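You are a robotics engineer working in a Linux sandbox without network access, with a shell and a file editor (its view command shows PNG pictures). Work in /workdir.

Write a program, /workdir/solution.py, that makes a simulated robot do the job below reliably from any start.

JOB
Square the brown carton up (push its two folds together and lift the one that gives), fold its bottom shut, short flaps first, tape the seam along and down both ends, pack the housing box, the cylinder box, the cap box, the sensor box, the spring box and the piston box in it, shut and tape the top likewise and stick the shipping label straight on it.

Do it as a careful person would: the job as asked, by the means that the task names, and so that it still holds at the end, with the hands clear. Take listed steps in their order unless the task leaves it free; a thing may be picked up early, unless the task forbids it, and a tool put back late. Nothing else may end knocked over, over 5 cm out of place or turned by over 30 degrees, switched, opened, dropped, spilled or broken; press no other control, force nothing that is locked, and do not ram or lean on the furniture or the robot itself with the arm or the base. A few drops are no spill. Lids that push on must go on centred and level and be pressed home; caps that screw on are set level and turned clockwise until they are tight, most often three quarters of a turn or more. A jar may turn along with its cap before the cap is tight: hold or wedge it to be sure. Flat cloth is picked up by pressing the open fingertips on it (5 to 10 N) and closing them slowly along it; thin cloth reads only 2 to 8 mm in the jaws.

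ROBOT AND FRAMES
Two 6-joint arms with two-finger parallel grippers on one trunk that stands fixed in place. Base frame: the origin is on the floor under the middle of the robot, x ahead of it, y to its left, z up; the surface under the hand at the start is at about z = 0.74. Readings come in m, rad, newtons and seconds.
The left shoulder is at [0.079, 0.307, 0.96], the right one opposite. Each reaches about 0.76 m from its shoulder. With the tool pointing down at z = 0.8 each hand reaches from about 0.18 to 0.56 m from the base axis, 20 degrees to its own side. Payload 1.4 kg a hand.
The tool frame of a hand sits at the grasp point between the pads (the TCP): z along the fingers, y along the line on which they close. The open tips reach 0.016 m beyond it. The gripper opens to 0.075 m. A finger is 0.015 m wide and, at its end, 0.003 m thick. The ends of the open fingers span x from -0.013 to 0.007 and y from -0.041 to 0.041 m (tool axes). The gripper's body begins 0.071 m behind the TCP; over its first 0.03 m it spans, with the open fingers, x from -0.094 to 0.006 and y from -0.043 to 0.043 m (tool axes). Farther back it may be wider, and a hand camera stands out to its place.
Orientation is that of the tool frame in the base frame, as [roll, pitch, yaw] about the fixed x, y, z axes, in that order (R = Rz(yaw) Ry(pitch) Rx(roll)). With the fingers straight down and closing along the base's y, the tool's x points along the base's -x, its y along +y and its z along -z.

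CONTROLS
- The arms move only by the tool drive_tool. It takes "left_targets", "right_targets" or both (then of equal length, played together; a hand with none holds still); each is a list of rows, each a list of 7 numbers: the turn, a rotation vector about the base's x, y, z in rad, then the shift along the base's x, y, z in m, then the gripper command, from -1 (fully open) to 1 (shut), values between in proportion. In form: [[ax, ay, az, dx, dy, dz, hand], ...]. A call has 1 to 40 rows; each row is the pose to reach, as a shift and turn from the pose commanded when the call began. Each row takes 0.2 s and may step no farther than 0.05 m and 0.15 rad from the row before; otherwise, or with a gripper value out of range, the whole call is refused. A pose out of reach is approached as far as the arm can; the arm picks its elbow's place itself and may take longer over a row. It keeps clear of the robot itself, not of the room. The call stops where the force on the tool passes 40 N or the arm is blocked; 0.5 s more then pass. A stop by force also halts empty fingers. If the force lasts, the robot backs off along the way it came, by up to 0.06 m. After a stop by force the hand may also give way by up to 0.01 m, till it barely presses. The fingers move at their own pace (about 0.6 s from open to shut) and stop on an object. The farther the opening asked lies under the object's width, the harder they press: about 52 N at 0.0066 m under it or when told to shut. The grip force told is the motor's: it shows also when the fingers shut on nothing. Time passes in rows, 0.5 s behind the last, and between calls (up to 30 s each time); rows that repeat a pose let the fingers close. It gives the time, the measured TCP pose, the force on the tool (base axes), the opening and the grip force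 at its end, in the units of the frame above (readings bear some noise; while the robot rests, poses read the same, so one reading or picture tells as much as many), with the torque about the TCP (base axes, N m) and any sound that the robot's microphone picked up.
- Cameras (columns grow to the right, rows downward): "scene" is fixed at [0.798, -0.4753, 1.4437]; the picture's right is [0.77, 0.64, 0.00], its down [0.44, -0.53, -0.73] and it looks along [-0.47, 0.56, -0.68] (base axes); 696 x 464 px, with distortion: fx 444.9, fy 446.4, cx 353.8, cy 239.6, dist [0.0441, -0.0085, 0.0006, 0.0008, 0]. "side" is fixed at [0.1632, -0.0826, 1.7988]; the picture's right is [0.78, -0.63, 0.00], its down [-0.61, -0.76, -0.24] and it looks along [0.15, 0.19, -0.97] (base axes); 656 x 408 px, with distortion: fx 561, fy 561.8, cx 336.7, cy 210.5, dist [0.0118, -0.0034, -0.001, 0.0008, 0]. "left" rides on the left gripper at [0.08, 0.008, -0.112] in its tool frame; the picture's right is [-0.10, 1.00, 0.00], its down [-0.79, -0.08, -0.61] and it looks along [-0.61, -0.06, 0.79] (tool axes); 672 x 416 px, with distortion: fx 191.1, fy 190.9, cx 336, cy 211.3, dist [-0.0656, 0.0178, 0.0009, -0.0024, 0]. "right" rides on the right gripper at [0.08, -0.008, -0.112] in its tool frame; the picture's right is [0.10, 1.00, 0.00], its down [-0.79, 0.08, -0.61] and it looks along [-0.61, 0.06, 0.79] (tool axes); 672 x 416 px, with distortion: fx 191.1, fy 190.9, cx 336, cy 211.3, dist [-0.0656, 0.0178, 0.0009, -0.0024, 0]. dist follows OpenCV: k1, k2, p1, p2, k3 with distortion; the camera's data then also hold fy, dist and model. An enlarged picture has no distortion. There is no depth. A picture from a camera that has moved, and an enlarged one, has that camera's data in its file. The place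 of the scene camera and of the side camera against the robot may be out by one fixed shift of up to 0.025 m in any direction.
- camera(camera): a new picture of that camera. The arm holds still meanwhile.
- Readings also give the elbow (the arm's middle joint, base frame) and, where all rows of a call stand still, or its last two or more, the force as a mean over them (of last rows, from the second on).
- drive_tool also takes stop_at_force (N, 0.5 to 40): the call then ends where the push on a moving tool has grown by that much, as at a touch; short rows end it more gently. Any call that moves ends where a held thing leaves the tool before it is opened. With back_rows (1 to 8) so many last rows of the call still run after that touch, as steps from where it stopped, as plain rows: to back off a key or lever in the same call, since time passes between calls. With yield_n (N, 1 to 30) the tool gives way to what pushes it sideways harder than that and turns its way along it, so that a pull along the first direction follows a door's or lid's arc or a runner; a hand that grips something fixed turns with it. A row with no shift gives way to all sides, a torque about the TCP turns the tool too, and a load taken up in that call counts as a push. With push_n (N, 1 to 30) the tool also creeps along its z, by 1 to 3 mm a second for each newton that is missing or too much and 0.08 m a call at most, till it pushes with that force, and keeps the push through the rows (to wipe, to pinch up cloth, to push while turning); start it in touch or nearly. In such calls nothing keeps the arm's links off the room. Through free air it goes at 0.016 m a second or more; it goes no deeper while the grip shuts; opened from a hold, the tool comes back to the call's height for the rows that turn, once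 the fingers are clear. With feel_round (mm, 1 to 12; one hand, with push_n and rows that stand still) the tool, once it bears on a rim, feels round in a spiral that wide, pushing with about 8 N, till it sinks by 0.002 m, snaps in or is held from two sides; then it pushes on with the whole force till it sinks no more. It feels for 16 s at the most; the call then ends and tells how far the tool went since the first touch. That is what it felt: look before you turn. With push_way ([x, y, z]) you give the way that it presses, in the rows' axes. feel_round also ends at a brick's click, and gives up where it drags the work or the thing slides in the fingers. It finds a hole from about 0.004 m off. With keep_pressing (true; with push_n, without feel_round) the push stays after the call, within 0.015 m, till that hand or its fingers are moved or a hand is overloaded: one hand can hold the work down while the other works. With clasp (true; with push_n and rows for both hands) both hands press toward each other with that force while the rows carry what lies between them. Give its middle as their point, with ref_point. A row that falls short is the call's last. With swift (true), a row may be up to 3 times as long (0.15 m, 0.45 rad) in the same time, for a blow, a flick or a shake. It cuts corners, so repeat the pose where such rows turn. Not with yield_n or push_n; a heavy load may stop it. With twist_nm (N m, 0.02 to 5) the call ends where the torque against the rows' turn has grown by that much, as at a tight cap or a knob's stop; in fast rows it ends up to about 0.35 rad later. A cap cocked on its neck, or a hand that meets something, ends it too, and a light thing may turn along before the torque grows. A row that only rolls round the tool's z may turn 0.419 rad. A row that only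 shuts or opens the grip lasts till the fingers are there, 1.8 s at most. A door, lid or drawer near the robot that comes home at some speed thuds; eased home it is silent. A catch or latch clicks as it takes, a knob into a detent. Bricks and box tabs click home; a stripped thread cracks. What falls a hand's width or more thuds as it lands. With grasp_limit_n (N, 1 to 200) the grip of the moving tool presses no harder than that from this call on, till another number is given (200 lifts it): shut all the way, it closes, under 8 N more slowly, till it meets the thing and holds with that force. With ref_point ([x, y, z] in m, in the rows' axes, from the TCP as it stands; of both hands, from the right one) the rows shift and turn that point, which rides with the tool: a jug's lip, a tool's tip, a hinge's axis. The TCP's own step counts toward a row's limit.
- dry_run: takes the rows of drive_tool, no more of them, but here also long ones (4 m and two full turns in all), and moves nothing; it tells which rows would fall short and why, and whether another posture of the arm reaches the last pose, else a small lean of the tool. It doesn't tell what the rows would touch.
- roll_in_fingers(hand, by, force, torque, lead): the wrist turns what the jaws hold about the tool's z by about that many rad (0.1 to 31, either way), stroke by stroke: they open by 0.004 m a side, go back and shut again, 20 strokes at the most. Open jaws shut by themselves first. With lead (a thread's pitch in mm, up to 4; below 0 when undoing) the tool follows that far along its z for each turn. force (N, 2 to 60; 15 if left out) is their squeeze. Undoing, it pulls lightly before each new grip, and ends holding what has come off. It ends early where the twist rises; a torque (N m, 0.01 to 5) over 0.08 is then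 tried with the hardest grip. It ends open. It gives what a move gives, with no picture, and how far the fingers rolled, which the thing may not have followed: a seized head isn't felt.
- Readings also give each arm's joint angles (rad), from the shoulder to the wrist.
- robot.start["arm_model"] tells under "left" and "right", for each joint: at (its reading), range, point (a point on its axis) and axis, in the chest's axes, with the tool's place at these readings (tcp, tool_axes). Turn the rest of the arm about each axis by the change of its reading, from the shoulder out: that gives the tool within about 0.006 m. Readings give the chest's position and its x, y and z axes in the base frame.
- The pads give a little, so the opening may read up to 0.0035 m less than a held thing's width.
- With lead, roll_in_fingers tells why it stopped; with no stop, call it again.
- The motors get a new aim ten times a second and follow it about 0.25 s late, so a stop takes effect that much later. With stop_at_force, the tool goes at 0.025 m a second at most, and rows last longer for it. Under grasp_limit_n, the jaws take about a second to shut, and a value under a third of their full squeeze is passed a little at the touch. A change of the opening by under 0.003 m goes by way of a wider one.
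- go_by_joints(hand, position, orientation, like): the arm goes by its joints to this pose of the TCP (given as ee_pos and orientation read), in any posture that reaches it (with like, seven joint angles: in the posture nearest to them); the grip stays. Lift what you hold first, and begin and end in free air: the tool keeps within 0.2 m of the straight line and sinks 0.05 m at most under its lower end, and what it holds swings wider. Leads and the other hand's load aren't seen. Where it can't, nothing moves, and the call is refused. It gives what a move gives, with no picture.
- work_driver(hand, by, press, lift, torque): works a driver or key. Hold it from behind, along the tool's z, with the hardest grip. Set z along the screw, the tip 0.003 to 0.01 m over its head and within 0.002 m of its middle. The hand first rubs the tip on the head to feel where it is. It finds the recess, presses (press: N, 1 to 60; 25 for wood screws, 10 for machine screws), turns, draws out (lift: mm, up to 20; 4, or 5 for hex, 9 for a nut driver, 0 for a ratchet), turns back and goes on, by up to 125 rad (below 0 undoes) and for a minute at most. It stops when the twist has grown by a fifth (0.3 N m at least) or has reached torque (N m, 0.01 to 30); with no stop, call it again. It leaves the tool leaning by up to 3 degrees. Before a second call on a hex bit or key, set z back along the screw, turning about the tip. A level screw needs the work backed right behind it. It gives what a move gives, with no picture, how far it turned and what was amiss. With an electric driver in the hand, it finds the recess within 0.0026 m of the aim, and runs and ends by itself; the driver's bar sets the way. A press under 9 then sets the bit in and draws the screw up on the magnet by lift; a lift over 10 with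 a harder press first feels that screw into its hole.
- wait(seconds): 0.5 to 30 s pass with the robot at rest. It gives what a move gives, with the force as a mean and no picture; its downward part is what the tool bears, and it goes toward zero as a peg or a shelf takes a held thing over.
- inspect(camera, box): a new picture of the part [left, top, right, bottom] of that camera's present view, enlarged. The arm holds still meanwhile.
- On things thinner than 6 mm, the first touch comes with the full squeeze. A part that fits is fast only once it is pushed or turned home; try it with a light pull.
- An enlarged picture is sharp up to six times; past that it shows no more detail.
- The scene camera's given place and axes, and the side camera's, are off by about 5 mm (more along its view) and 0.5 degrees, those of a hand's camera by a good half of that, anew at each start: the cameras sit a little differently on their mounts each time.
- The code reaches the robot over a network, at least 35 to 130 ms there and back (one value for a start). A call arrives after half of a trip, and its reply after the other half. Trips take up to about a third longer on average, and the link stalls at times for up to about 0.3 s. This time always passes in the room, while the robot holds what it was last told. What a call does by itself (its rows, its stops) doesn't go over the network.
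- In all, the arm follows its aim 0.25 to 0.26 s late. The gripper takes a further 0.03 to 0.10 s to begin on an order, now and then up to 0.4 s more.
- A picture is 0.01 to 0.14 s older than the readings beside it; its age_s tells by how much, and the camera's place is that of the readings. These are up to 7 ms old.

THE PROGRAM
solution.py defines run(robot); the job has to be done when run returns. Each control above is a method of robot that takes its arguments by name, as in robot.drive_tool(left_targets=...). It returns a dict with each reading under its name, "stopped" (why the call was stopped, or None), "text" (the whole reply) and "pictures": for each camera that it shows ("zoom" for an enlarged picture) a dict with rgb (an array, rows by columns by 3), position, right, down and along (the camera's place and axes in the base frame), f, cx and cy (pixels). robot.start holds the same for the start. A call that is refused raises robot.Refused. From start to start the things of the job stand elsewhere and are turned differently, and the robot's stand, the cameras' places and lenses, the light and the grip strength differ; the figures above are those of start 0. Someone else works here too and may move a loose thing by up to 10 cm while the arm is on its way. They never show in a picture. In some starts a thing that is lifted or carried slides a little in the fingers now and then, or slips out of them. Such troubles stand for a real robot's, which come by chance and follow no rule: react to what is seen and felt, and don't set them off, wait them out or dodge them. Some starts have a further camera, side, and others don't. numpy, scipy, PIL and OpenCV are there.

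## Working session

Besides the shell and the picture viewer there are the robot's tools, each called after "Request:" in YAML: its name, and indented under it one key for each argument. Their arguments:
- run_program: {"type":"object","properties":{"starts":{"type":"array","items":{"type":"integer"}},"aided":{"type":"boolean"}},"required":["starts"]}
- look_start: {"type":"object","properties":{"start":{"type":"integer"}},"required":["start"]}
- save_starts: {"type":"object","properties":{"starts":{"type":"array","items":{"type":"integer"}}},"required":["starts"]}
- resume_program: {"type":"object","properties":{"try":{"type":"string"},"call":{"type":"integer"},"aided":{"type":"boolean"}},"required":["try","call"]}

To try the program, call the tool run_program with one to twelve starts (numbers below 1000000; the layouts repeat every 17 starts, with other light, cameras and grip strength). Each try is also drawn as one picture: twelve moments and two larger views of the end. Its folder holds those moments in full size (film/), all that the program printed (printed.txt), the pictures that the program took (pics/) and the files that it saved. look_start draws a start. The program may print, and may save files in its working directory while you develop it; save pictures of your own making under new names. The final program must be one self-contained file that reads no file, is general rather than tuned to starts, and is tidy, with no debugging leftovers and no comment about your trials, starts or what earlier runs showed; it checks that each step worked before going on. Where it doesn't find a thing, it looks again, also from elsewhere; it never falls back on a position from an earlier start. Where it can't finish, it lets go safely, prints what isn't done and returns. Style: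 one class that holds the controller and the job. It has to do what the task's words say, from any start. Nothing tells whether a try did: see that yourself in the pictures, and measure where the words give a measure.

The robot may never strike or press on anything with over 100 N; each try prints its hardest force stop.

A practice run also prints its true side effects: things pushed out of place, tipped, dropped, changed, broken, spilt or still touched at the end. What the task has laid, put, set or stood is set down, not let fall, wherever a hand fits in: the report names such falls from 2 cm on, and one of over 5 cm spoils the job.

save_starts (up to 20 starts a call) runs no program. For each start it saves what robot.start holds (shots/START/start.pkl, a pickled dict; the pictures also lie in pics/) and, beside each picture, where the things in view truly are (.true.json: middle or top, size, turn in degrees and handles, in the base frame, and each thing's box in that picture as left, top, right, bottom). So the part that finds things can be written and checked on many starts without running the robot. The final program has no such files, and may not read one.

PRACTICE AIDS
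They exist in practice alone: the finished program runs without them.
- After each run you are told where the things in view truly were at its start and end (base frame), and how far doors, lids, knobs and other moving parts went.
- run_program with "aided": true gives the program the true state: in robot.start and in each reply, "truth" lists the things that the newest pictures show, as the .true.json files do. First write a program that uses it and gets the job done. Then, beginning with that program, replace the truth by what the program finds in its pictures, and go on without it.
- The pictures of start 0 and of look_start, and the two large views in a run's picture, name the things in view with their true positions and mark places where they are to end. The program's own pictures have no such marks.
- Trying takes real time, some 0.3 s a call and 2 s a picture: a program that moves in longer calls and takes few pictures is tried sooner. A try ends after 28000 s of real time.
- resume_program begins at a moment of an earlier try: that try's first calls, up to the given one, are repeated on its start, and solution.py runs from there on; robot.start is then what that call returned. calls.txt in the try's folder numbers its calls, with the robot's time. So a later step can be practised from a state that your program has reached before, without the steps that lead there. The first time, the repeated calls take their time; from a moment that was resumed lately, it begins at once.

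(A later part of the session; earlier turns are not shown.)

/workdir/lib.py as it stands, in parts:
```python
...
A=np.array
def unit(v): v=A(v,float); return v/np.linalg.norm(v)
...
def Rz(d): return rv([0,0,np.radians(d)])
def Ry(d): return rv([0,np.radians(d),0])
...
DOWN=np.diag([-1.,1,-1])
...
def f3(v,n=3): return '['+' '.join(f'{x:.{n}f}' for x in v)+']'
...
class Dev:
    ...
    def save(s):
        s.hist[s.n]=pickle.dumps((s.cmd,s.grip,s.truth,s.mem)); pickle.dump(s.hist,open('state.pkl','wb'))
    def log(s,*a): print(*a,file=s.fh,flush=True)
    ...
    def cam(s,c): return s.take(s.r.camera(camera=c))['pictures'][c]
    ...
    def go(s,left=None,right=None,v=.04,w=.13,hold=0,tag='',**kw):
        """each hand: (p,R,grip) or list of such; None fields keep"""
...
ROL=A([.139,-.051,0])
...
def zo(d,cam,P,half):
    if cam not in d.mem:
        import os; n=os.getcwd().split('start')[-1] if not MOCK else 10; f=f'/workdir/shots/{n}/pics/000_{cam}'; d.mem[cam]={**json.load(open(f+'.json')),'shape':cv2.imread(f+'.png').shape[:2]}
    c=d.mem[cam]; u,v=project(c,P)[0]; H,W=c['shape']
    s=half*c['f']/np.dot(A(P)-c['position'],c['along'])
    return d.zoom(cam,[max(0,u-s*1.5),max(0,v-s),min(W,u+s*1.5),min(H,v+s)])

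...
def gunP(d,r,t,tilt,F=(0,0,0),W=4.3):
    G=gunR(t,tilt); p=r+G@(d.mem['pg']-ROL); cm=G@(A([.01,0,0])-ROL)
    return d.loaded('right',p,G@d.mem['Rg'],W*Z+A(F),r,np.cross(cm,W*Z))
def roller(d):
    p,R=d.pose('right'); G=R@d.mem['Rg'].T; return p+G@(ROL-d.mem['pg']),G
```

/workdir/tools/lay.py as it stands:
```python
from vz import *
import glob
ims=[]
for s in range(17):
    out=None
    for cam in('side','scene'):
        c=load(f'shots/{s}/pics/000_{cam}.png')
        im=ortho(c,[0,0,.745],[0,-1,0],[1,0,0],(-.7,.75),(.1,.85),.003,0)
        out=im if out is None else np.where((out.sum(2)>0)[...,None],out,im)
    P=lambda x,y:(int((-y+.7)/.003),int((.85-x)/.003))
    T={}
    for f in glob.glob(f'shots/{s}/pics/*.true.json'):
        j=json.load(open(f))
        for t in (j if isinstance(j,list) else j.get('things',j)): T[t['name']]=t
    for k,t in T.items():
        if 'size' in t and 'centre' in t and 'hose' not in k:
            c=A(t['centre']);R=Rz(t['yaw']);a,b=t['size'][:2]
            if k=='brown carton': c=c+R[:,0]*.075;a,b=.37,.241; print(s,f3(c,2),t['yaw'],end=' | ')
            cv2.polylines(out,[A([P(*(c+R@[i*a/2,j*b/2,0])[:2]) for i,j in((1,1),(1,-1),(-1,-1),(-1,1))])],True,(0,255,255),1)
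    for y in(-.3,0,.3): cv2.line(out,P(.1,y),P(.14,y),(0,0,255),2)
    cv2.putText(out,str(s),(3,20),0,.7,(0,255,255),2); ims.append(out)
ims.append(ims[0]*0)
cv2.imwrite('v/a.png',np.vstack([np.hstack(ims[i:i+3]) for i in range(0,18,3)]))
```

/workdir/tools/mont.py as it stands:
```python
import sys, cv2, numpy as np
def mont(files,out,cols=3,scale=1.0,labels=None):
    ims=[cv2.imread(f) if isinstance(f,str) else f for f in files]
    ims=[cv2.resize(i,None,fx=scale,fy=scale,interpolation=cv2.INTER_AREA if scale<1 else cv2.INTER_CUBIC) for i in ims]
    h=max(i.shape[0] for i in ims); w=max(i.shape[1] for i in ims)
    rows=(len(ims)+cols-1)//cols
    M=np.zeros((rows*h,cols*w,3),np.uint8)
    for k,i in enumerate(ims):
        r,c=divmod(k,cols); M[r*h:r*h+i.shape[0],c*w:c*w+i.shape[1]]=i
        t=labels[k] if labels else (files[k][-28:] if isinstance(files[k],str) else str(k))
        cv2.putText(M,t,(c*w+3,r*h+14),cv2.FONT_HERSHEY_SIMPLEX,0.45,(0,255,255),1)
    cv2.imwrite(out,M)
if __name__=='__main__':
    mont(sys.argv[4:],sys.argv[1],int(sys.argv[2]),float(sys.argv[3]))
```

View /workdir/v/a.png

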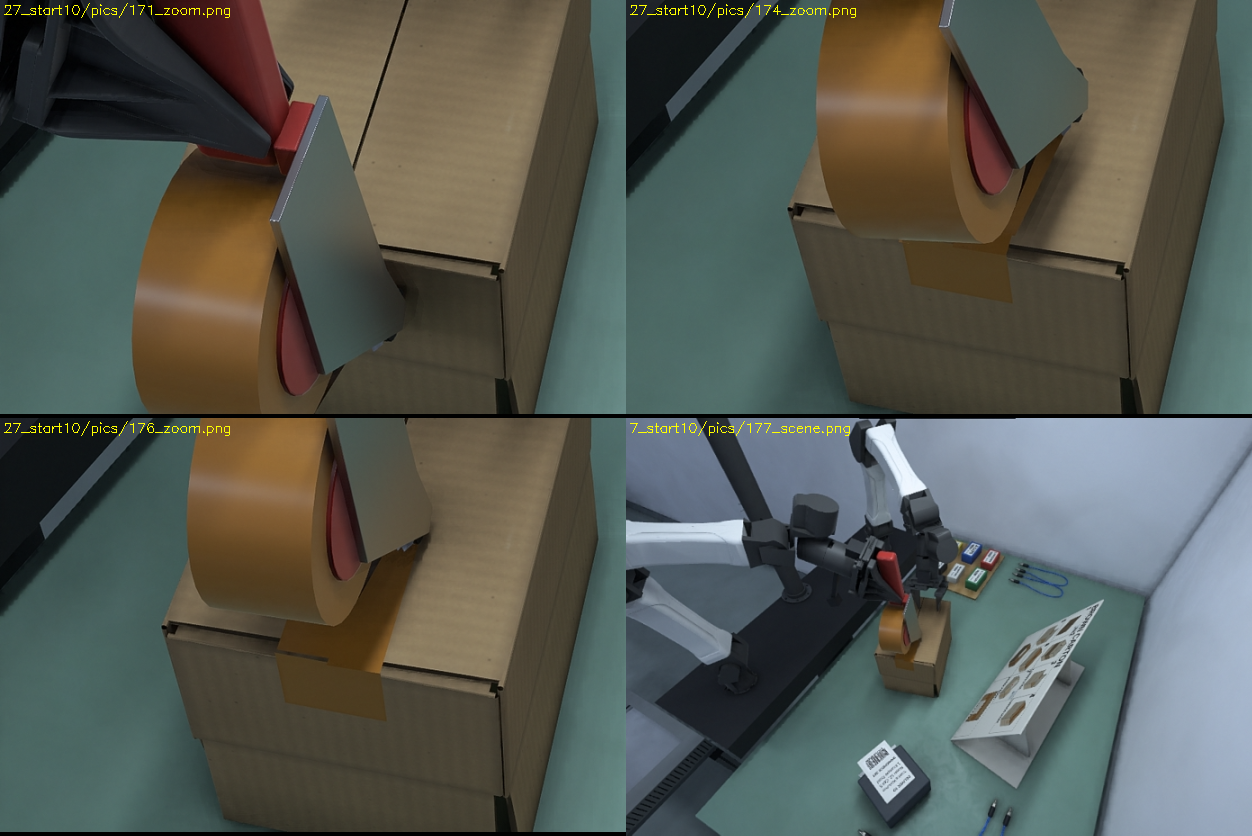

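```bash
cd /workdir && wc -l lib.py tools/* && ls && cat lib.py
```

```text
  227 lib.py
    4 tools/last.sh
   23 tools/lay.py
   32 tools/mock.py
   14 tools/mont.py
   39 tools/s1.py
   13 tools/stiff.py
   21 tools/vz.py
  373 total
__pycache__
lib.py
pics
runs
shots
solution.py
start0
tools
v
import re, numpy as np, time, json, cv2, pickle
from scipy.spatial.transform import Rotation as Rot
A=np.array
def unit(v): v=A(v,float); return v/np.linalg.norm(v)
def rv(v): return Rot.from_rotvec(A(v,float)).as_matrix()
def vr(R): return Rot.from_matrix(R).as_rotvec()
def Rz(d): return rv([0,0,np.radians(d)])
def Ry(d): return rv([0,np.radians(d),0])
def Rx(d): return rv([np.radians(d),0,0])
def about(a,d): return rv(unit(a)*np.radians(d))
DOWN=np.diag([-1.,1,-1])
X,Y,Z=np.eye(3)
def frame(z,x=None,y=None):
    z=unit(z)
    if x is not None:
        x=unit(A(x,float)-z*np.dot(x,z)); y=np.cross(z,x)
    else:
        y=unit(A(y,float)-z*np.dot(y,z)); x=np.cross(y,z)
    return np.c_[x,y,z]
def rod(a,t):
    K=A([[0,-a[2],a[1]],[a[2],0,-a[0]],[-a[1],a[0],0]])
    return np.eye(3)+np.sin(t)*K+(1-np.cos(t))*K@K
class Kin:
    def __init__(s,m):
        i=[0,1,3,4,5,6]
        s.at=A(m['at'])[i]; s.rng=A(m['range'])[i]; s.pt=A(m['point'])[i]+[0,0,.96]; s.ax=A([unit(m['axis'][k]) for k in i])
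        s.tcp=A(m['tcp'])+[0,0,.96]; u,_,v=np.linalg.svd(A(m['tool_axes']).T); s.R=u@v
    def fk(s,q,full=False):
        R=np.eye(3); t=np.zeros(3); P=[];W=[]
        for k in range(6):
            P.append(R@s.pt[k]+t); W.append(R@s.ax[k])
            r=rod(s.ax[k],q[k]-s.at[k]); t=t+R@(s.pt[k]-r@s.pt[k]); R=R@r
        if full: return R@s.tcp+t,R@s.R,A(P),A(W)
        return R@s.tcp+t,R@s.R
    def ik(s,p,R,q=None,n=60,margin=0.02):
        q=s.at.copy() if q is None else A(q,float)
        for _ in range(n):
            p0,R0,P,W=s.fk(q,True)
            e=np.r_[p-p0,.25*vr(R@R0.T)]
            if np.linalg.norm(e)<2e-4: break
            J=np.r_[np.cross(W,p0-P).T,.25*W.T]
            d=J.T@np.linalg.solve(J@J.T+2e-4*np.eye(6),e)
            q=np.clip(q+d*min(1,.4/np.abs(d).max()),s.rng[:,0]+margin,s.rng[:,1]-margin)
        return q,np.linalg.norm(e)
def f3(v,n=3): return '['+' '.join(f'{x:.{n}f}' for x in v)+']'
KJ=A([80,80,80,10,10,10.])
class Dev:
    def __init__(s,robot,res=None):
        s.mem={}; s.seen={}; s.r=robot; s.last=robot.start; s.fh=open('log.txt','w'); s.n=0
        am=robot.start.get('arm_model') or pickle.load(open('/workdir/shots/0/start.pkl','rb'))['arm_model']
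        s.kin={h:Kin(am[h]) for h in('left','right')}
        s.truth={}; s.fresh=set()
        s.take(robot.start); s.n=0
        if 'left_ee_pos' not in robot.start: s.take(robot.wait(seconds=.5))
        s.cmd={h:s.pose(h) for h in s.kin}
        s.grip={h:(1. if s.last[h+'_grip_force']>8 else float(np.clip(1-2*s.last[h+'_opening']/.075,-1,1))) for h in s.kin}
        if res:
            import glob
            S=pickle.load(open(glob.glob(f'/workdir/runs/{res[0]:03d}_*/state.pkl')[0],'rb')); s.hist={k:v for k,v in S.items() if k<=res[1]}
            s.cmd,s.grip,tr,s.mem=pickle.loads(S[max(s.hist)]); s.truth={**tr,**s.truth}; s.n+=res[1]
        else: s.hist={}
        s.changes()
        for k,c in robot.start.get('pictures',{}).items():
            if k in('scene','side'): s.mem[k]={**{a:b for a,b in c.items() if a!='rgb'},'shape':c['rgb'].shape[:2]}
    def save(s):
        s.hist[s.n]=pickle.dumps((s.cmd,s.grip,s.truth,s.mem)); pickle.dump(s.hist,open('state.pkl','wb'))
    def log(s,*a): print(*a,file=s.fh,flush=True)
    def take(s,r):
        s.n+=1
        if 'left_ee_pos' in r: s.last=r
        s.fresh=set()
        for t in r.get('truth') or []: s.truth[t['name']]=t; s.fresh.add(t['name'])
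        with open('replies.jsonl','a') as f: f.write(json.dumps({'n':s.n,**{k:v for k,v in r.items() if k not in('pictures',)}},default=str)+'\n')
        return r
    def pose(s,h): return A(s.last[h+'_ee_pos']),Rot.from_euler('xyz',s.last[h+'_orientation']).as_matrix()
    def q(s,h): return A(s.last[h+'_joint angles'])[[0,1,3,4,5,6]]
    def force(s,h): return A(s.last[h+'_force'])
    def state(s,hs,tag=''):
        s.save()
        o=f'#{s.n} {tag}'
        for h in hs:
            p,R=s.pose(h); c,C=s.cmd[h]
            o+=f' {h[0].upper()}{f3(p*1e3,0)} e{f3((p-c)*1e3,0)} F{f3(s.force(h),0)}'
            if s.last[h+'_grip_force']>3 and s.last[h+'_opening']>.0002: o+=f" op{s.last[h+'_opening']*1e3:.1f}"
        s.log(o.replace('-0 ','0 ').replace('-0]','0]'),s.changes())
    def changes(s):
        o=[]
        for k in sorted(s.fresh):
            t=s.truth[k]
            if 'now' in t: a,b=''.join(w[0] if w!='back' else 'k' for w in k.split()[2:]),f"={t['now']:.3g}".replace('-0','0') if abs(t['now'])>.5 else '=0'
            elif 'centre' in t and 'hose' not in k: a,b=k.split()[-1] if 'box' not in k else k.split()[0],f"{f3(A(t['centre'])*1e3,0)}y{t['yaw']:.0f}t{t['tilt']}"
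            else: continue
            if s.seen.setdefault(a,b if 'now' not in t else '=0')!=b: o.append(a+b); s.seen[a]=b
        return ' '.join(o)
    def carton(s): s.log(f'#{s.n}',s.changes())
    def cam(s,c): return s.take(s.r.camera(camera=c))['pictures'][c]
    def zoom(s,c,box): return s.take(s.r.inspect(camera=c,box=[int(b) for b in box]))['pictures']['zoom']
    def rows(s,paths,tag='',**kw):
        """paths: hand -> list of (p,R,grip), one per row"""
        n=len(next(iter(paths.values())))
        for i in range(0,n,40):
            a={}
            for h,P in paths.items():
                p0,R0=s.cmd[h]
                a[h+'_targets']=[[*map(float,vr(R@R0.T)),*map(float,p-p0),float(g)] for p,R,g in P[i:i+40]]
            r=s.take(s.r.drive_tool(**a,**kw))
            for h,P in paths.items():
                m=re.search(r'out of reach.*?rows? (\d+)',r['text'])
                p,R,g=P[i:i+40][int(m[1])-1 if m else -1]; s.grip[h]=g
                s.cmd[h]=s.pose(h) if r['stopped'] else (A(p),R)
            s.state(paths,tag)
            ex=[l for l in r['text'].split('\n') if not l.startswith(('stops so far','left_','right_','chest','time_s','left joints allow','right joints allow'))]
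            if ex: s.log('   !!',ex)
            if m: raise RuntimeError('short')
            if r['stopped']: return r
        return r
    def go(s,left=None,right=None,v=.04,w=.13,hold=0,tag='',**kw):
        """each hand: (p,R,grip) or list of such; None fields keep"""
        W={h:(x if isinstance(x,list) else [x]) for h,x in(('left',left),('right',right)) if x is not None}
        cur={h:(*s.cmd[h],s.grip[h]) for h in W}; paths={h:[] for h in W}
        for k in range(max(map(len,W.values()))):
            nxt={}
            for h in W:
                t=tuple(W[h][min(k,len(W[h])-1)])+(None,None)
                nxt[h]=tuple(c if x is None else (A(x,float) if i<2 else x) for i,(c,x) in enumerate(zip(cur[h],t)))
            n=max(1,*[int(np.ceil(max(np.linalg.norm(nxt[h][0]-cur[h][0])/v,np.linalg.norm(vr(nxt[h][1]@cur[h][1].T))/w)-1e-6)) for h in W])
            for h in W:
                d=vr(nxt[h][1]@cur[h][1].T)
                for j in range(1,n+1): paths[h].append((cur[h][0]+(nxt[h][0]-cur[h][0])*j/n,rv(d*j/n)@cur[h][1],nxt[h][2]))
            cur=nxt
        for h in W: paths[h]+=[paths[h][-1]]*hold
        return s.rows(paths,tag,**kw)
    def joints(s,h,p,R,like=None):
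        k={} if like is None else {'like':[float(x) for x in np.insert(like,2,0)]}
        r=s.take(s.r.go_by_joints(hand=h,position=list(map(float,p)),orientation=list(map(float,Rot.from_matrix(R).as_euler('xyz'))),**k))
        s.cmd[h]=(A(p,float),R); s.state([h],'joints'); 
        if r['stopped']: s.log('  !!',r['stopped']); s.cmd[h]=s.pose(h)
    def loaded(s,h,p,R,F,at=None,T=(0,0,0)):
        k=s.kin[h]; q,e=k.ik(p,R,s.q(h)); p0,R0,P,W=k.fk(q,True)
        tau=np.cross(W,(p if at is None else at)-P)@A(F)+W@A(T)
        return k.fk(q+tau/KJ)
    def wait(s,t): return s.take(s.r.wait(seconds=t))
def g_of(op): return float(np.clip(1-2*op/.075,-1,1))
def project(c,P):
    P=np.atleast_2d(A(P,float))-A(c['position']); x=P@A(c['right']);y=P@A(c['down']);z=P@A(c['along']); x=x/z;y=y/z
    if 'dist' in c:
        k1,k2,p1,p2,k3=c['dist']; r=x*x+y*y; m=1+k1*r+k2*r*r+k3*r**3
        x,y=x*m+2*p1*x*y+p2*(r+2*x*x),y*m+p1*(r+2*y*y)+2*p2*x*y
    return np.c_[c['f']*x+c['cx'],c.get('fy',c['f'])*y+c['cy']]
def rays(c,uv):
    uv=np.atleast_2d(A(uv,float)); K=A([[c['f'],0,c['cx']],[0,c.get('fy',c['f']),c['cy']],[0,0,1.]])
    n=cv2.undistortPointsIter(uv[:,None],K,A(c.get('dist',np.zeros(5)),float),None,None,(3,40,1e-9))[:,0]
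    return n[:,:1]*A(c['right'])+n[:,1:]*A(c['down'])+A(c['along'])
def onplane(c,uv,z):
    d=rays(c,uv); o=A(c['position']); return o+d*((z-o[2])/d[:,2:])
RNG=A([[-2.583,3.019],[-1.536,2.059],[.035,3.054],[-1.536,1.536],[.035,3.107],[-2.059,2.059]])
def aik(h,p,R):
    """closed form; returns q, margin(rad)"""
    sg=1 if h=='right' else -1
    w=p-R@A([.0441,0,.1663]); dx,dy=w[0]-.06,w[1]+.3*sg
    az=np.arctan2(dy,dx); e=A([np.cos(az),np.sin(az),0]); n=A([-e[1],e[0],0])
    z=R[:,2]; lat=np.arcsin(np.clip(z@n,-1,1)); pit=np.arctan2(-z[2],z@e)
    if pit<-1.5: pit+=2*np.pi
    r=np.hypot(dx,dy)-.02-.074*np.cos(pit); hh=w[2]-.96+.074*np.sin(pit)
    a,b=.264,np.hypot(.245,.06); D=np.hypot(r,hh)
    c=(D*D-a*a-b*b)/(2*a*b); el=np.arccos(np.clip(c,-1,1))
    q2=np.arctan2(r,hh)-np.arctan2(b*np.sin(el),a+b*np.cos(el)); q3=el+np.arctan2(.06,.245)
    q4=pit-(q2+q3-np.pi/2)
    x0=-np.sin(pit)*e-np.cos(pit)*Z
    q6=np.arctan2(np.cross(x0,R[:,0])@z,x0@R[:,0])
    q=A([sg*az,q2,q3,q4,np.pi/2-sg*lat,sg*q6])
    return q,min(np.min(q-RNG[:,0]),np.min(RNG[:,1]-q),(a+b-D)*8)

ROL=A([.139,-.051,0])
def gunR(t,tilt):
    a=np.radians(tilt); gx=-t*np.cos(a)-Z*np.sin(a); gy=-t*np.sin(a)+Z*np.cos(a); return np.c_[gx,gy,np.cross(gx,gy)]
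def zo(d,cam,P,half):
    if cam not in d.mem:
        import os; n=os.getcwd().split('start')[-1] if not MOCK else 10; f=f'/workdir/shots/{n}/pics/000_{cam}'; d.mem[cam]={**json.load(open(f+'.json')),'shape':cv2.imread(f+'.png').shape[:2]}
    c=d.mem[cam]; u,v=project(c,P)[0]; H,W=c['shape']
    s=half*c['f']/np.dot(A(P)-c['position'],c['along'])
    return d.zoom(cam,[max(0,u-s*1.5),max(0,v-s),min(W,u+s*1.5),min(H,v+s)])

CP={'':(0,.0767,0),'left wall':(-.1117,0,0),'right wall':(.1117,0,0),'back wall':(0,-.0767,0)}
for _s,_p in(('left',(-.1117,0,.042)),('right',(.1117,0,.042)),('front',(0,.0767,.0455)),('back',(0,-.0767,.0455))):
    CP[_s+' top flap']=_p; CP[_s+' bottom flap']=(_p[0],_p[1],-_p[2])
MOCK=False
def cframe(d,ex=None):
    """centre, [u v w] of the erected carton from fresh truth"""
    if MOCK and ex is not None: return A(ex[0]),ex[1]
    a=[];b=[]
    for k,p in CP.items():
        n=('brown carton '+k).strip()
        if n in d.fresh: a.append(p); b.append(d.truth[n]['pivot' if 'flap' in k else 'centre'])
    a=A(a);b=A(b); R=Rot.align_vectors(b-b.mean(0),a-a.mean(0))[0].as_matrix()
    c=b.mean(0)-R@a.mean(0); d.log('  cframe',len(a),f3(c*1e3,0),'u',f3(R[:,0],2),'w',f3(R[:,2],2))
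    return c,R
def claspR(n,m,al):
    al=np.radians(al); return frame(np.cos(al)*n+np.sin(al)*m,x=np.sin(al)*n-np.cos(al)*m)
def clasp(d,c,n,m,al=52,gap=0,F=0,op=.03):
    """n: from right hand to left hand"""
    o={}
    for h,s in(('right',1),('left',-1)):
        R=claspR(s*n,m,al); at=c-s*n*(.1135+gap)
        o[h]=(*d.loaded(h,at-R@A([.007,0,.016]),R,F*s*n,at),g_of(op))
    return o
def seq(L): return {h:[x[h] for x in L] for h in L[0]}
def reach(h,p,R,t0=0,mg=.12):
    ax=np.cross(A(p)-[.06,.3 if h=='left' else -.3,0],Z)
    for t in range(t0,70,2):
        Q=about(ax,t)@R
        if aik(h,A(p),Q)[1]>mg: break
    return A(p),Q
TIP=A([0,0,.016])
def tipat(p,R): return A(p)-R@TIP,R
FLAT=(A([.007,0,.016]),A([.007,0,-.009])); SLOPE=(A([-.008,0,.016]),A([-.028,0,.002]))
def ramp(d,h,H,s,R,edge,t,k=1,lift=0):
    """H hinge point, s inward; tool edge on the flap's rim at flap angle t"""
    a=np.radians(t); e=np.sin(a)*s+np.cos(a)*Z; nr=np.sin(a)*Z-np.cos(a)*s
    p=H+.075*e+.0035*nr; p=p+nr*max(0,-(R@(edge[0]-edge[1]))@nr)+lift*Z
    F=k*(np.interp(t,[0,15,45],[1,3,1])*s-np.interp(t,[15,50],[10,6])*Z)
    return d.loaded(h,p-R@edge[1],R,F,p)
def gunP(d,r,t,tilt,F=(0,0,0),W=4.3):
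    G=gunR(t,tilt); p=r+G@(d.mem['pg']-ROL); cm=G@(A([.01,0,0])-ROL)
    return d.loaded('right',p,G@d.mem['Rg'],W*Z+A(F),r,np.cross(cm,W*Z))
def roller(d):
    p,R=d.pose('right'); G=R@d.mem['Rg'].T; return p+G@(ROL-d.mem['pg']),G
```

```bash
cd /workdir && cat solution.py && cat tools/mock.py && cat tools/last.sh && ls runs 2>/dev/null | tail -5
```

```text
import sys; sys.path.insert(0,'/workdir')
from lib import *
def run(robot):
    d=Dev(robot,(27,134))
    c,C=cframe(d); u=unit(C[:,0]*[1,1,0]); v=np.cross(Z,u); E=c+.1135*u+.049*Z
    def P(s,z,tilt,Fs=0,Fz=0): return gunP(d,E-(s-.006)*u+(z-.005)*Z,-u,tilt,-Fs*u+Fz*Z)
    def rep():
        r,G=roller(d); g=d.truth['red tape gun']; e=A(g['centre'])-(r-G@ROL)
        d.log('    roller s,v,z',f3(A([-u,v,Z])@(r-E)*1e3,0),'true-read',f3(A([-u,v,Z])@e*1e3,0))
    d.go(right=P(.09,.012,90,1,-7),v=.006); rep()
    pl,RL=d.pose('left')
    d.go(left=[(pl,RL),(pl+.03*Z-.03*u,RL),(A([.35,.5,.95]),DOWN)],v=.02)
    d.go(right=[P(.14,.012,70,1,-7),P(.21,.012,40,1,-6)],v=.008); rep(); d.cam('scene')
    d.go(right=[P(.227,.012,38,1,-4),P(.236,.008,38,0,-3),P(.239,0,38,-1,-3)],v=.005); rep()
    d.go(right=P(.239,-.035,38,-1,-3),v=.005,hold=1); rep(); zo(d,'side',E-.227*u,.12)
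    for t,s in((55,.244),(70,.25),(90,.253)): d.go(right=P(s,-.042,t,-1,-3),v=.01,w=.07,hold=1); rep()
    zo(d,'side',E-.227*u,.12)
    d.cam('scene'); cframe(d,(c,C)); d.save()
"""dry-runs solution.py for reach: python3 tools/mock.py RUN CALL"""
import sys,glob,os; sys.path.insert(0,'/workdir')
import lib; from lib import *
lib.MOCK=True
class M:
    Refused=Exception
    def __init__(s,run,call):
        R=[json.loads(l) for l in open(glob.glob(f'/workdir/runs/{run:03d}_*/replies.jsonl')[0])]
        s.st={}
        for r in R:
            if r['n']<=call: s.st.update(r)
        s.st['text']=''; s.st['stopped']=None; s.st['pictures']={}
        s.start=dict(s.st); s.st['pictures']={k:{} for k in('scene','side','left','right','zoom')}; s.n=call
    def pose(s,h): return A(s.st[h+'_ee_pos']),Rot.from_euler('xyz',s.st[h+'_orientation']).as_matrix()
    def put(s,h,p,R):
        q,m=aik(h,p,R); s.st[h+'_ee_pos']=list(p); s.st[h+'_orientation']=list(Rot.from_matrix(R).as_euler('xyz')); s.st[h+'_joint angles']=list(np.insert(q,2,0)); return m,q
    def drive_tool(s,**k):
        s.n+=1
        for h in('left','right'):
            if h+'_targets' in k:
                p,R=s.pose(h); L=[s.put(h,p+r[3:6],rv(r[:3])@R) for r in k[h+'_targets']]; i=int(np.argmin([l[0] for l in L]))
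                if L[i][0]<.08: print(f'#{s.n} {h} row {i+1}/{len(L)} margin {np.degrees(L[i][0]):.0f}',f3(np.degrees(L[i][1]),0))
        return s.st
    def go_by_joints(s,hand,position,orientation,like=None):
        s.n+=1; m,q=s.put(hand,A(position),Rot.from_euler('xyz',orientation).as_matrix())
        if m<.08: print(f'#{s.n} joints margin {np.degrees(m):.0f}')
        return s.st
    def camera(s,**k): s.n+=1; return s.st
    inspect=wait=camera
import solution
os.makedirs('/tmp/mock',exist_ok=True); os.chdir('/tmp/mock')
solution.run(M(int(sys.argv[1]),int(sys.argv[2]))); print('mock done')
#!/bin/bash
# last.sh cols scale : log + montage of last run
cd /workdir; R=$(ls -d runs/* | tail -1); echo $R; cut -c1-${3:-170} $R/log.txt; tail -8 $R/printed.txt | cut -c1-300
python3 tools/mont.py v/a.png ${1:-3} ${2:-0.8} $(ls $R/pics/*.png | grep -v /000_ | tail -n +${4:-2})
024_start10
025_start10
026_start10
027_start10
028_start10
```

```bash
cd /workdir && cat runs/027_start10/solution.py && cut -c1-200 runs/028_start10/log.txt && ls runs/027_start10/pics shots/10/pics && cat tools/vz.py tools/mont.py
```

```text
import sys; sys.path.insert(0,'/workdir')
from lib import *
def run(robot):
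    d=Dev(robot,(26,126))
    c,C=cframe(d); u=unit(C[:,0]*[1,1,0]); v=np.cross(Z,u); E=c+.1135*u+.049*Z
    def P(s,z,tilt,Fs=0,Fz=0): return gunP(d,E-s*u+z*Z,-u,tilt,-Fs*u+Fz*Z)
    def rep():
        r,G=roller(d); g=d.truth['red tape gun']; e=A(g['centre'])-(r-G@ROL)
        d.log('    roller s,v,z',f3(A([-u,v,Z])@(r-E)*1e3,0),'true-read',f3(A([-u,v,Z])@e*1e3,0))
    d.go(right=[(A([.33,-.3,1.0]),d.cmd['right'][1]) if 0 else P(-.10,.0,70),P(-.03,-.035,90)],v=.03,w=.1); rep()
    d.go(right=P(-.012,-.035,90,6),v=.006,hold=3); rep(); zo(d,'scene',E,.09)
    d.go(right=P(-.012,-.0,90,5,2),v=.005,hold=2); rep(); zo(d,'scene',E,.09)
    d.go(right=[P(-.008,.008,90,4,-2),P(0,.012,90,2,-5),P(.05,.012,90,2,-7)],v=.005,hold=2); rep(); zo(d,'scene',E,.09)
    d.cam('scene'); cframe(d,(c,C)); d.save()
  cframe 7 [367 23 861] u [0.28 -0.96 -0.00] w [0.00 0.00 -1.00]
#135  R[386 -35 1099] e[3 2 20] F[0 -2 4] op21.7 gun[384 -46 1059]y63t93
   !! ['heard: rip']
    roller s,v,z [86 -5 5] true-read [8 0 5]
#136  L[349 499 951] e[-1 -1 1] F[-4 -3 -4] carton[298 4 861]y-73t90 lbf=95.9 rw=88.4 gun[384 -46 1059]y64t93
#137  R[315 194 1076] e[8 -31 29] F[1 -4 4] op21.7 carton[300 5 861]y-73t90 kbf=90.3 gun[320 154 1056]y-67t97
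   !! ['right hand out of reach, approached as far as the arm can: row 36 (row 36: the arm would meet the other arm; short by 0.009 m and 0.017 rad)', 'heard: rip, rip, rip']
runs/027_start10/pics:
168_scene.json
168_scene.png
171_zoom.json
171_zoom.png
174_zoom.json
174_zoom.png
176_zoom.json
176_zoom.png
177_scene.json
177_scene.png

shots/10/pics:
000_left.json
000_left.png
000_left.true.json
000_right.json
000_right.png
000_right.true.json
000_scene.json
000_scene.png
000_scene.true.json
000_side.json
000_side.png
000_side.true.json
import sys; sys.path.insert(0,'/workdir'); sys.path.insert(0,'/workdir/tools')
from lib import *
from mont import mont
def load(f):
    c=json.load(open(f[:-4]+'.json')); c['bgr']=cv2.imread(f); c['rgb']=c['bgr'][...,::-1].copy()
    for k in('position','right','down','along'): c[k]=A(c[k])
    return c
def ortho(c,o,ex,ey,xr,yr,res=.0005,grid=.02):
    xs=np.arange(xr[0],xr[1],res); ys=np.arange(yr[1],yr[0],-res)
    G=A(o)+xs[None,:,None]*A(ex)+ys[:,None,None]*A(ey)
    uv=project(c,G.reshape(-1,3)).reshape(len(ys),len(xs),2).astype(np.float32)
    im=cv2.remap(c['bgr'],uv[...,0],uv[...,1],cv2.INTER_CUBIC)
    if grid:
        ov=im.copy()
        for x in np.arange(np.ceil(xr[0]/grid)*grid,xr[1],grid):
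            u=int((x-xr[0])/res); cv2.line(ov,(u,0),(u,im.shape[0]),(255,255,255),1); cv2.putText(im,f'{x*100:.0f}',(u+1,im.shape[0]-3),0,.4,(0,255,255),1)
        for y in np.arange(np.ceil(yr[0]/grid)*grid,yr[1],grid):
            v=int((yr[1]-y)/res); cv2.line(ov,(0,v),(im.shape[1],v),(255,255,255),1); cv2.putText(im,f'{y*100:.0f}',(1,v-2),0,.4,(0,255,255),1)
        im=cv2.addWeighted(im,.75,ov,.25,0)
    return im
def replies(run): return [json.loads(l) for l in open(run+'/replies.jsonl')]
import sys, cv2, numpy as np
def mont(files,out,cols=3,scale=1.0,labels=None):
    ims=[cv2.imread(f) if isinstance(f,str) else f for f in files]
    ims=[cv2.resize(i,None,fx=scale,fy=scale,interpolation=cv2.INTER_AREA if scale<1 else cv2.INTER_CUBIC) for i in ims]
    h=max(i.shape[0] for i in ims); w=max(i.shape[1] for i in ims)
    rows=(len(ims)+cols-1)//cols
    M=np.zeros((rows*h,cols*w,3),np.uint8)
    for k,i in enumerate(ims):
        r,c=divmod(k,cols); M[r*h:r*h+i.shape[0],c*w:c*w+i.shape[1]]=i
        t=labels[k] if labels else (files[k][-28:] if isinstance(files[k],str) else str(k))
        cv2.putText(M,t,(c*w+3,r*h+14),cv2.FONT_HERSHEY_SIMPLEX,0.45,(0,255,255),1)
    cv2.imwrite(out,M)
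if __name__=='__main__':
    mont(sys.argv[4:],sys.argv[1],int(sys.argv[2]),float(sys.argv[3]))
```

View /workdir/shots/10/pics/000_scene.png

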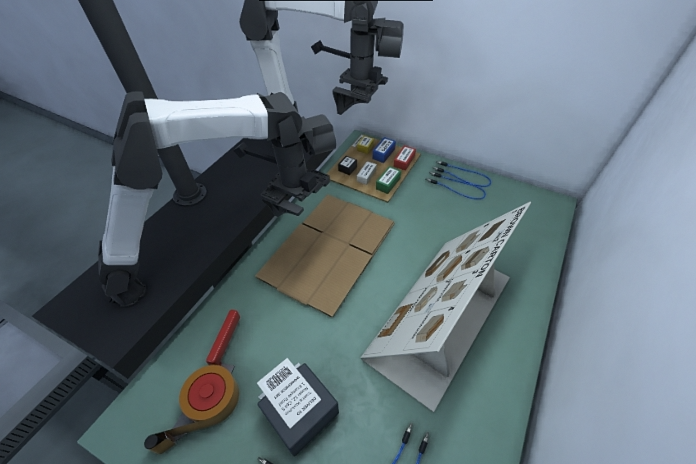

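```bash
cd /workdir && cat > solution.py <<'EOF'
import sys; sys.path.insert(0,'/workdir')
from lib import *
def run(robot):
    d=Dev(robot,(28,136))
    c,C=A([.367,.023,.861]),None; u=unit([.28,-.96,0]); v=np.cross(Z,u); E=c+.1135*u+.049*Z
    def P(s,z,tilt,Fs=0,Fz=0): return gunP(d,E-(s-.006)*u+(z-.005)*Z,-u,tilt,-Fs*u+Fz*Z)
    def rep():
        r,G=roller(d); g=d.truth['red tape gun']; e=A(g['centre'])-(r-G@ROL)
        d.log('    roller s,v,z',f3(A([-u,v,Z])@(r-E)*1e3,0),'tilt %.0f'%np.degrees(np.arctan2(-G[2,0],G[:,0]@u)),'true-read',f3(A([-u,v,Z])@e*1e3,0))
    d.go(left=(A([.16,.72,.98]),Rz(75)@Ry(-20)@DOWN))
    d.go(right=[P(.14,.012,70,1,-7),P(.21,.012,40,1,-6)],v=.008); rep(); d.cam('scene')
    d.go(right=[P(.227,.012,38,1,-4),P(.236,.008,38,0,-3),P(.239,0,38,-1,-3)],v=.005); rep()
    d.go(right=P(.239,-.035,38,-1,-3),v=.005,hold=1); rep(); zo(d,'side',E-.227*u,.12)
    for t,s in((55,.244),(70,.25),(90,.253)): d.go(right=P(s,-.042,t,-1,-3),v=.01,w=.07,hold=1); rep()
    zo(d,'side',E-.227*u,.12)
    d.cam('scene'); d.save()
EOF
python3 tools/mock.py 28 136; python3 tools/lay.py
```

```text
mock done
0 [0.35 0.04 0.74] -26.0 | 1 [0.50 -0.06 0.74] -82.0 | 2 [0.26 -0.19 0.74] -128.0 | 3 [0.42 -0.01 0.74] -110.0 | 7 [0.45 -0.20 0.74] -92.0 | 8 [0.45 -0.12 0.74] -93.0 | 9 [0.44 -0.09 0.74] -81.0 | 10 [0.34 0.09 0.74] -91.0 | 11 [0.46 -0.13 0.74] -90.0 | 12 [0.41 0.11 0.74] -81.0 | 13 [0.43 -0.03 0.74] -99.0 | 14 [0.51 -0.04 0.74] -62.0 | 15 [0.49 -0.15 0.74] -47.0 | 16 [0.36 0.03 0.74] -93.0 | 
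```

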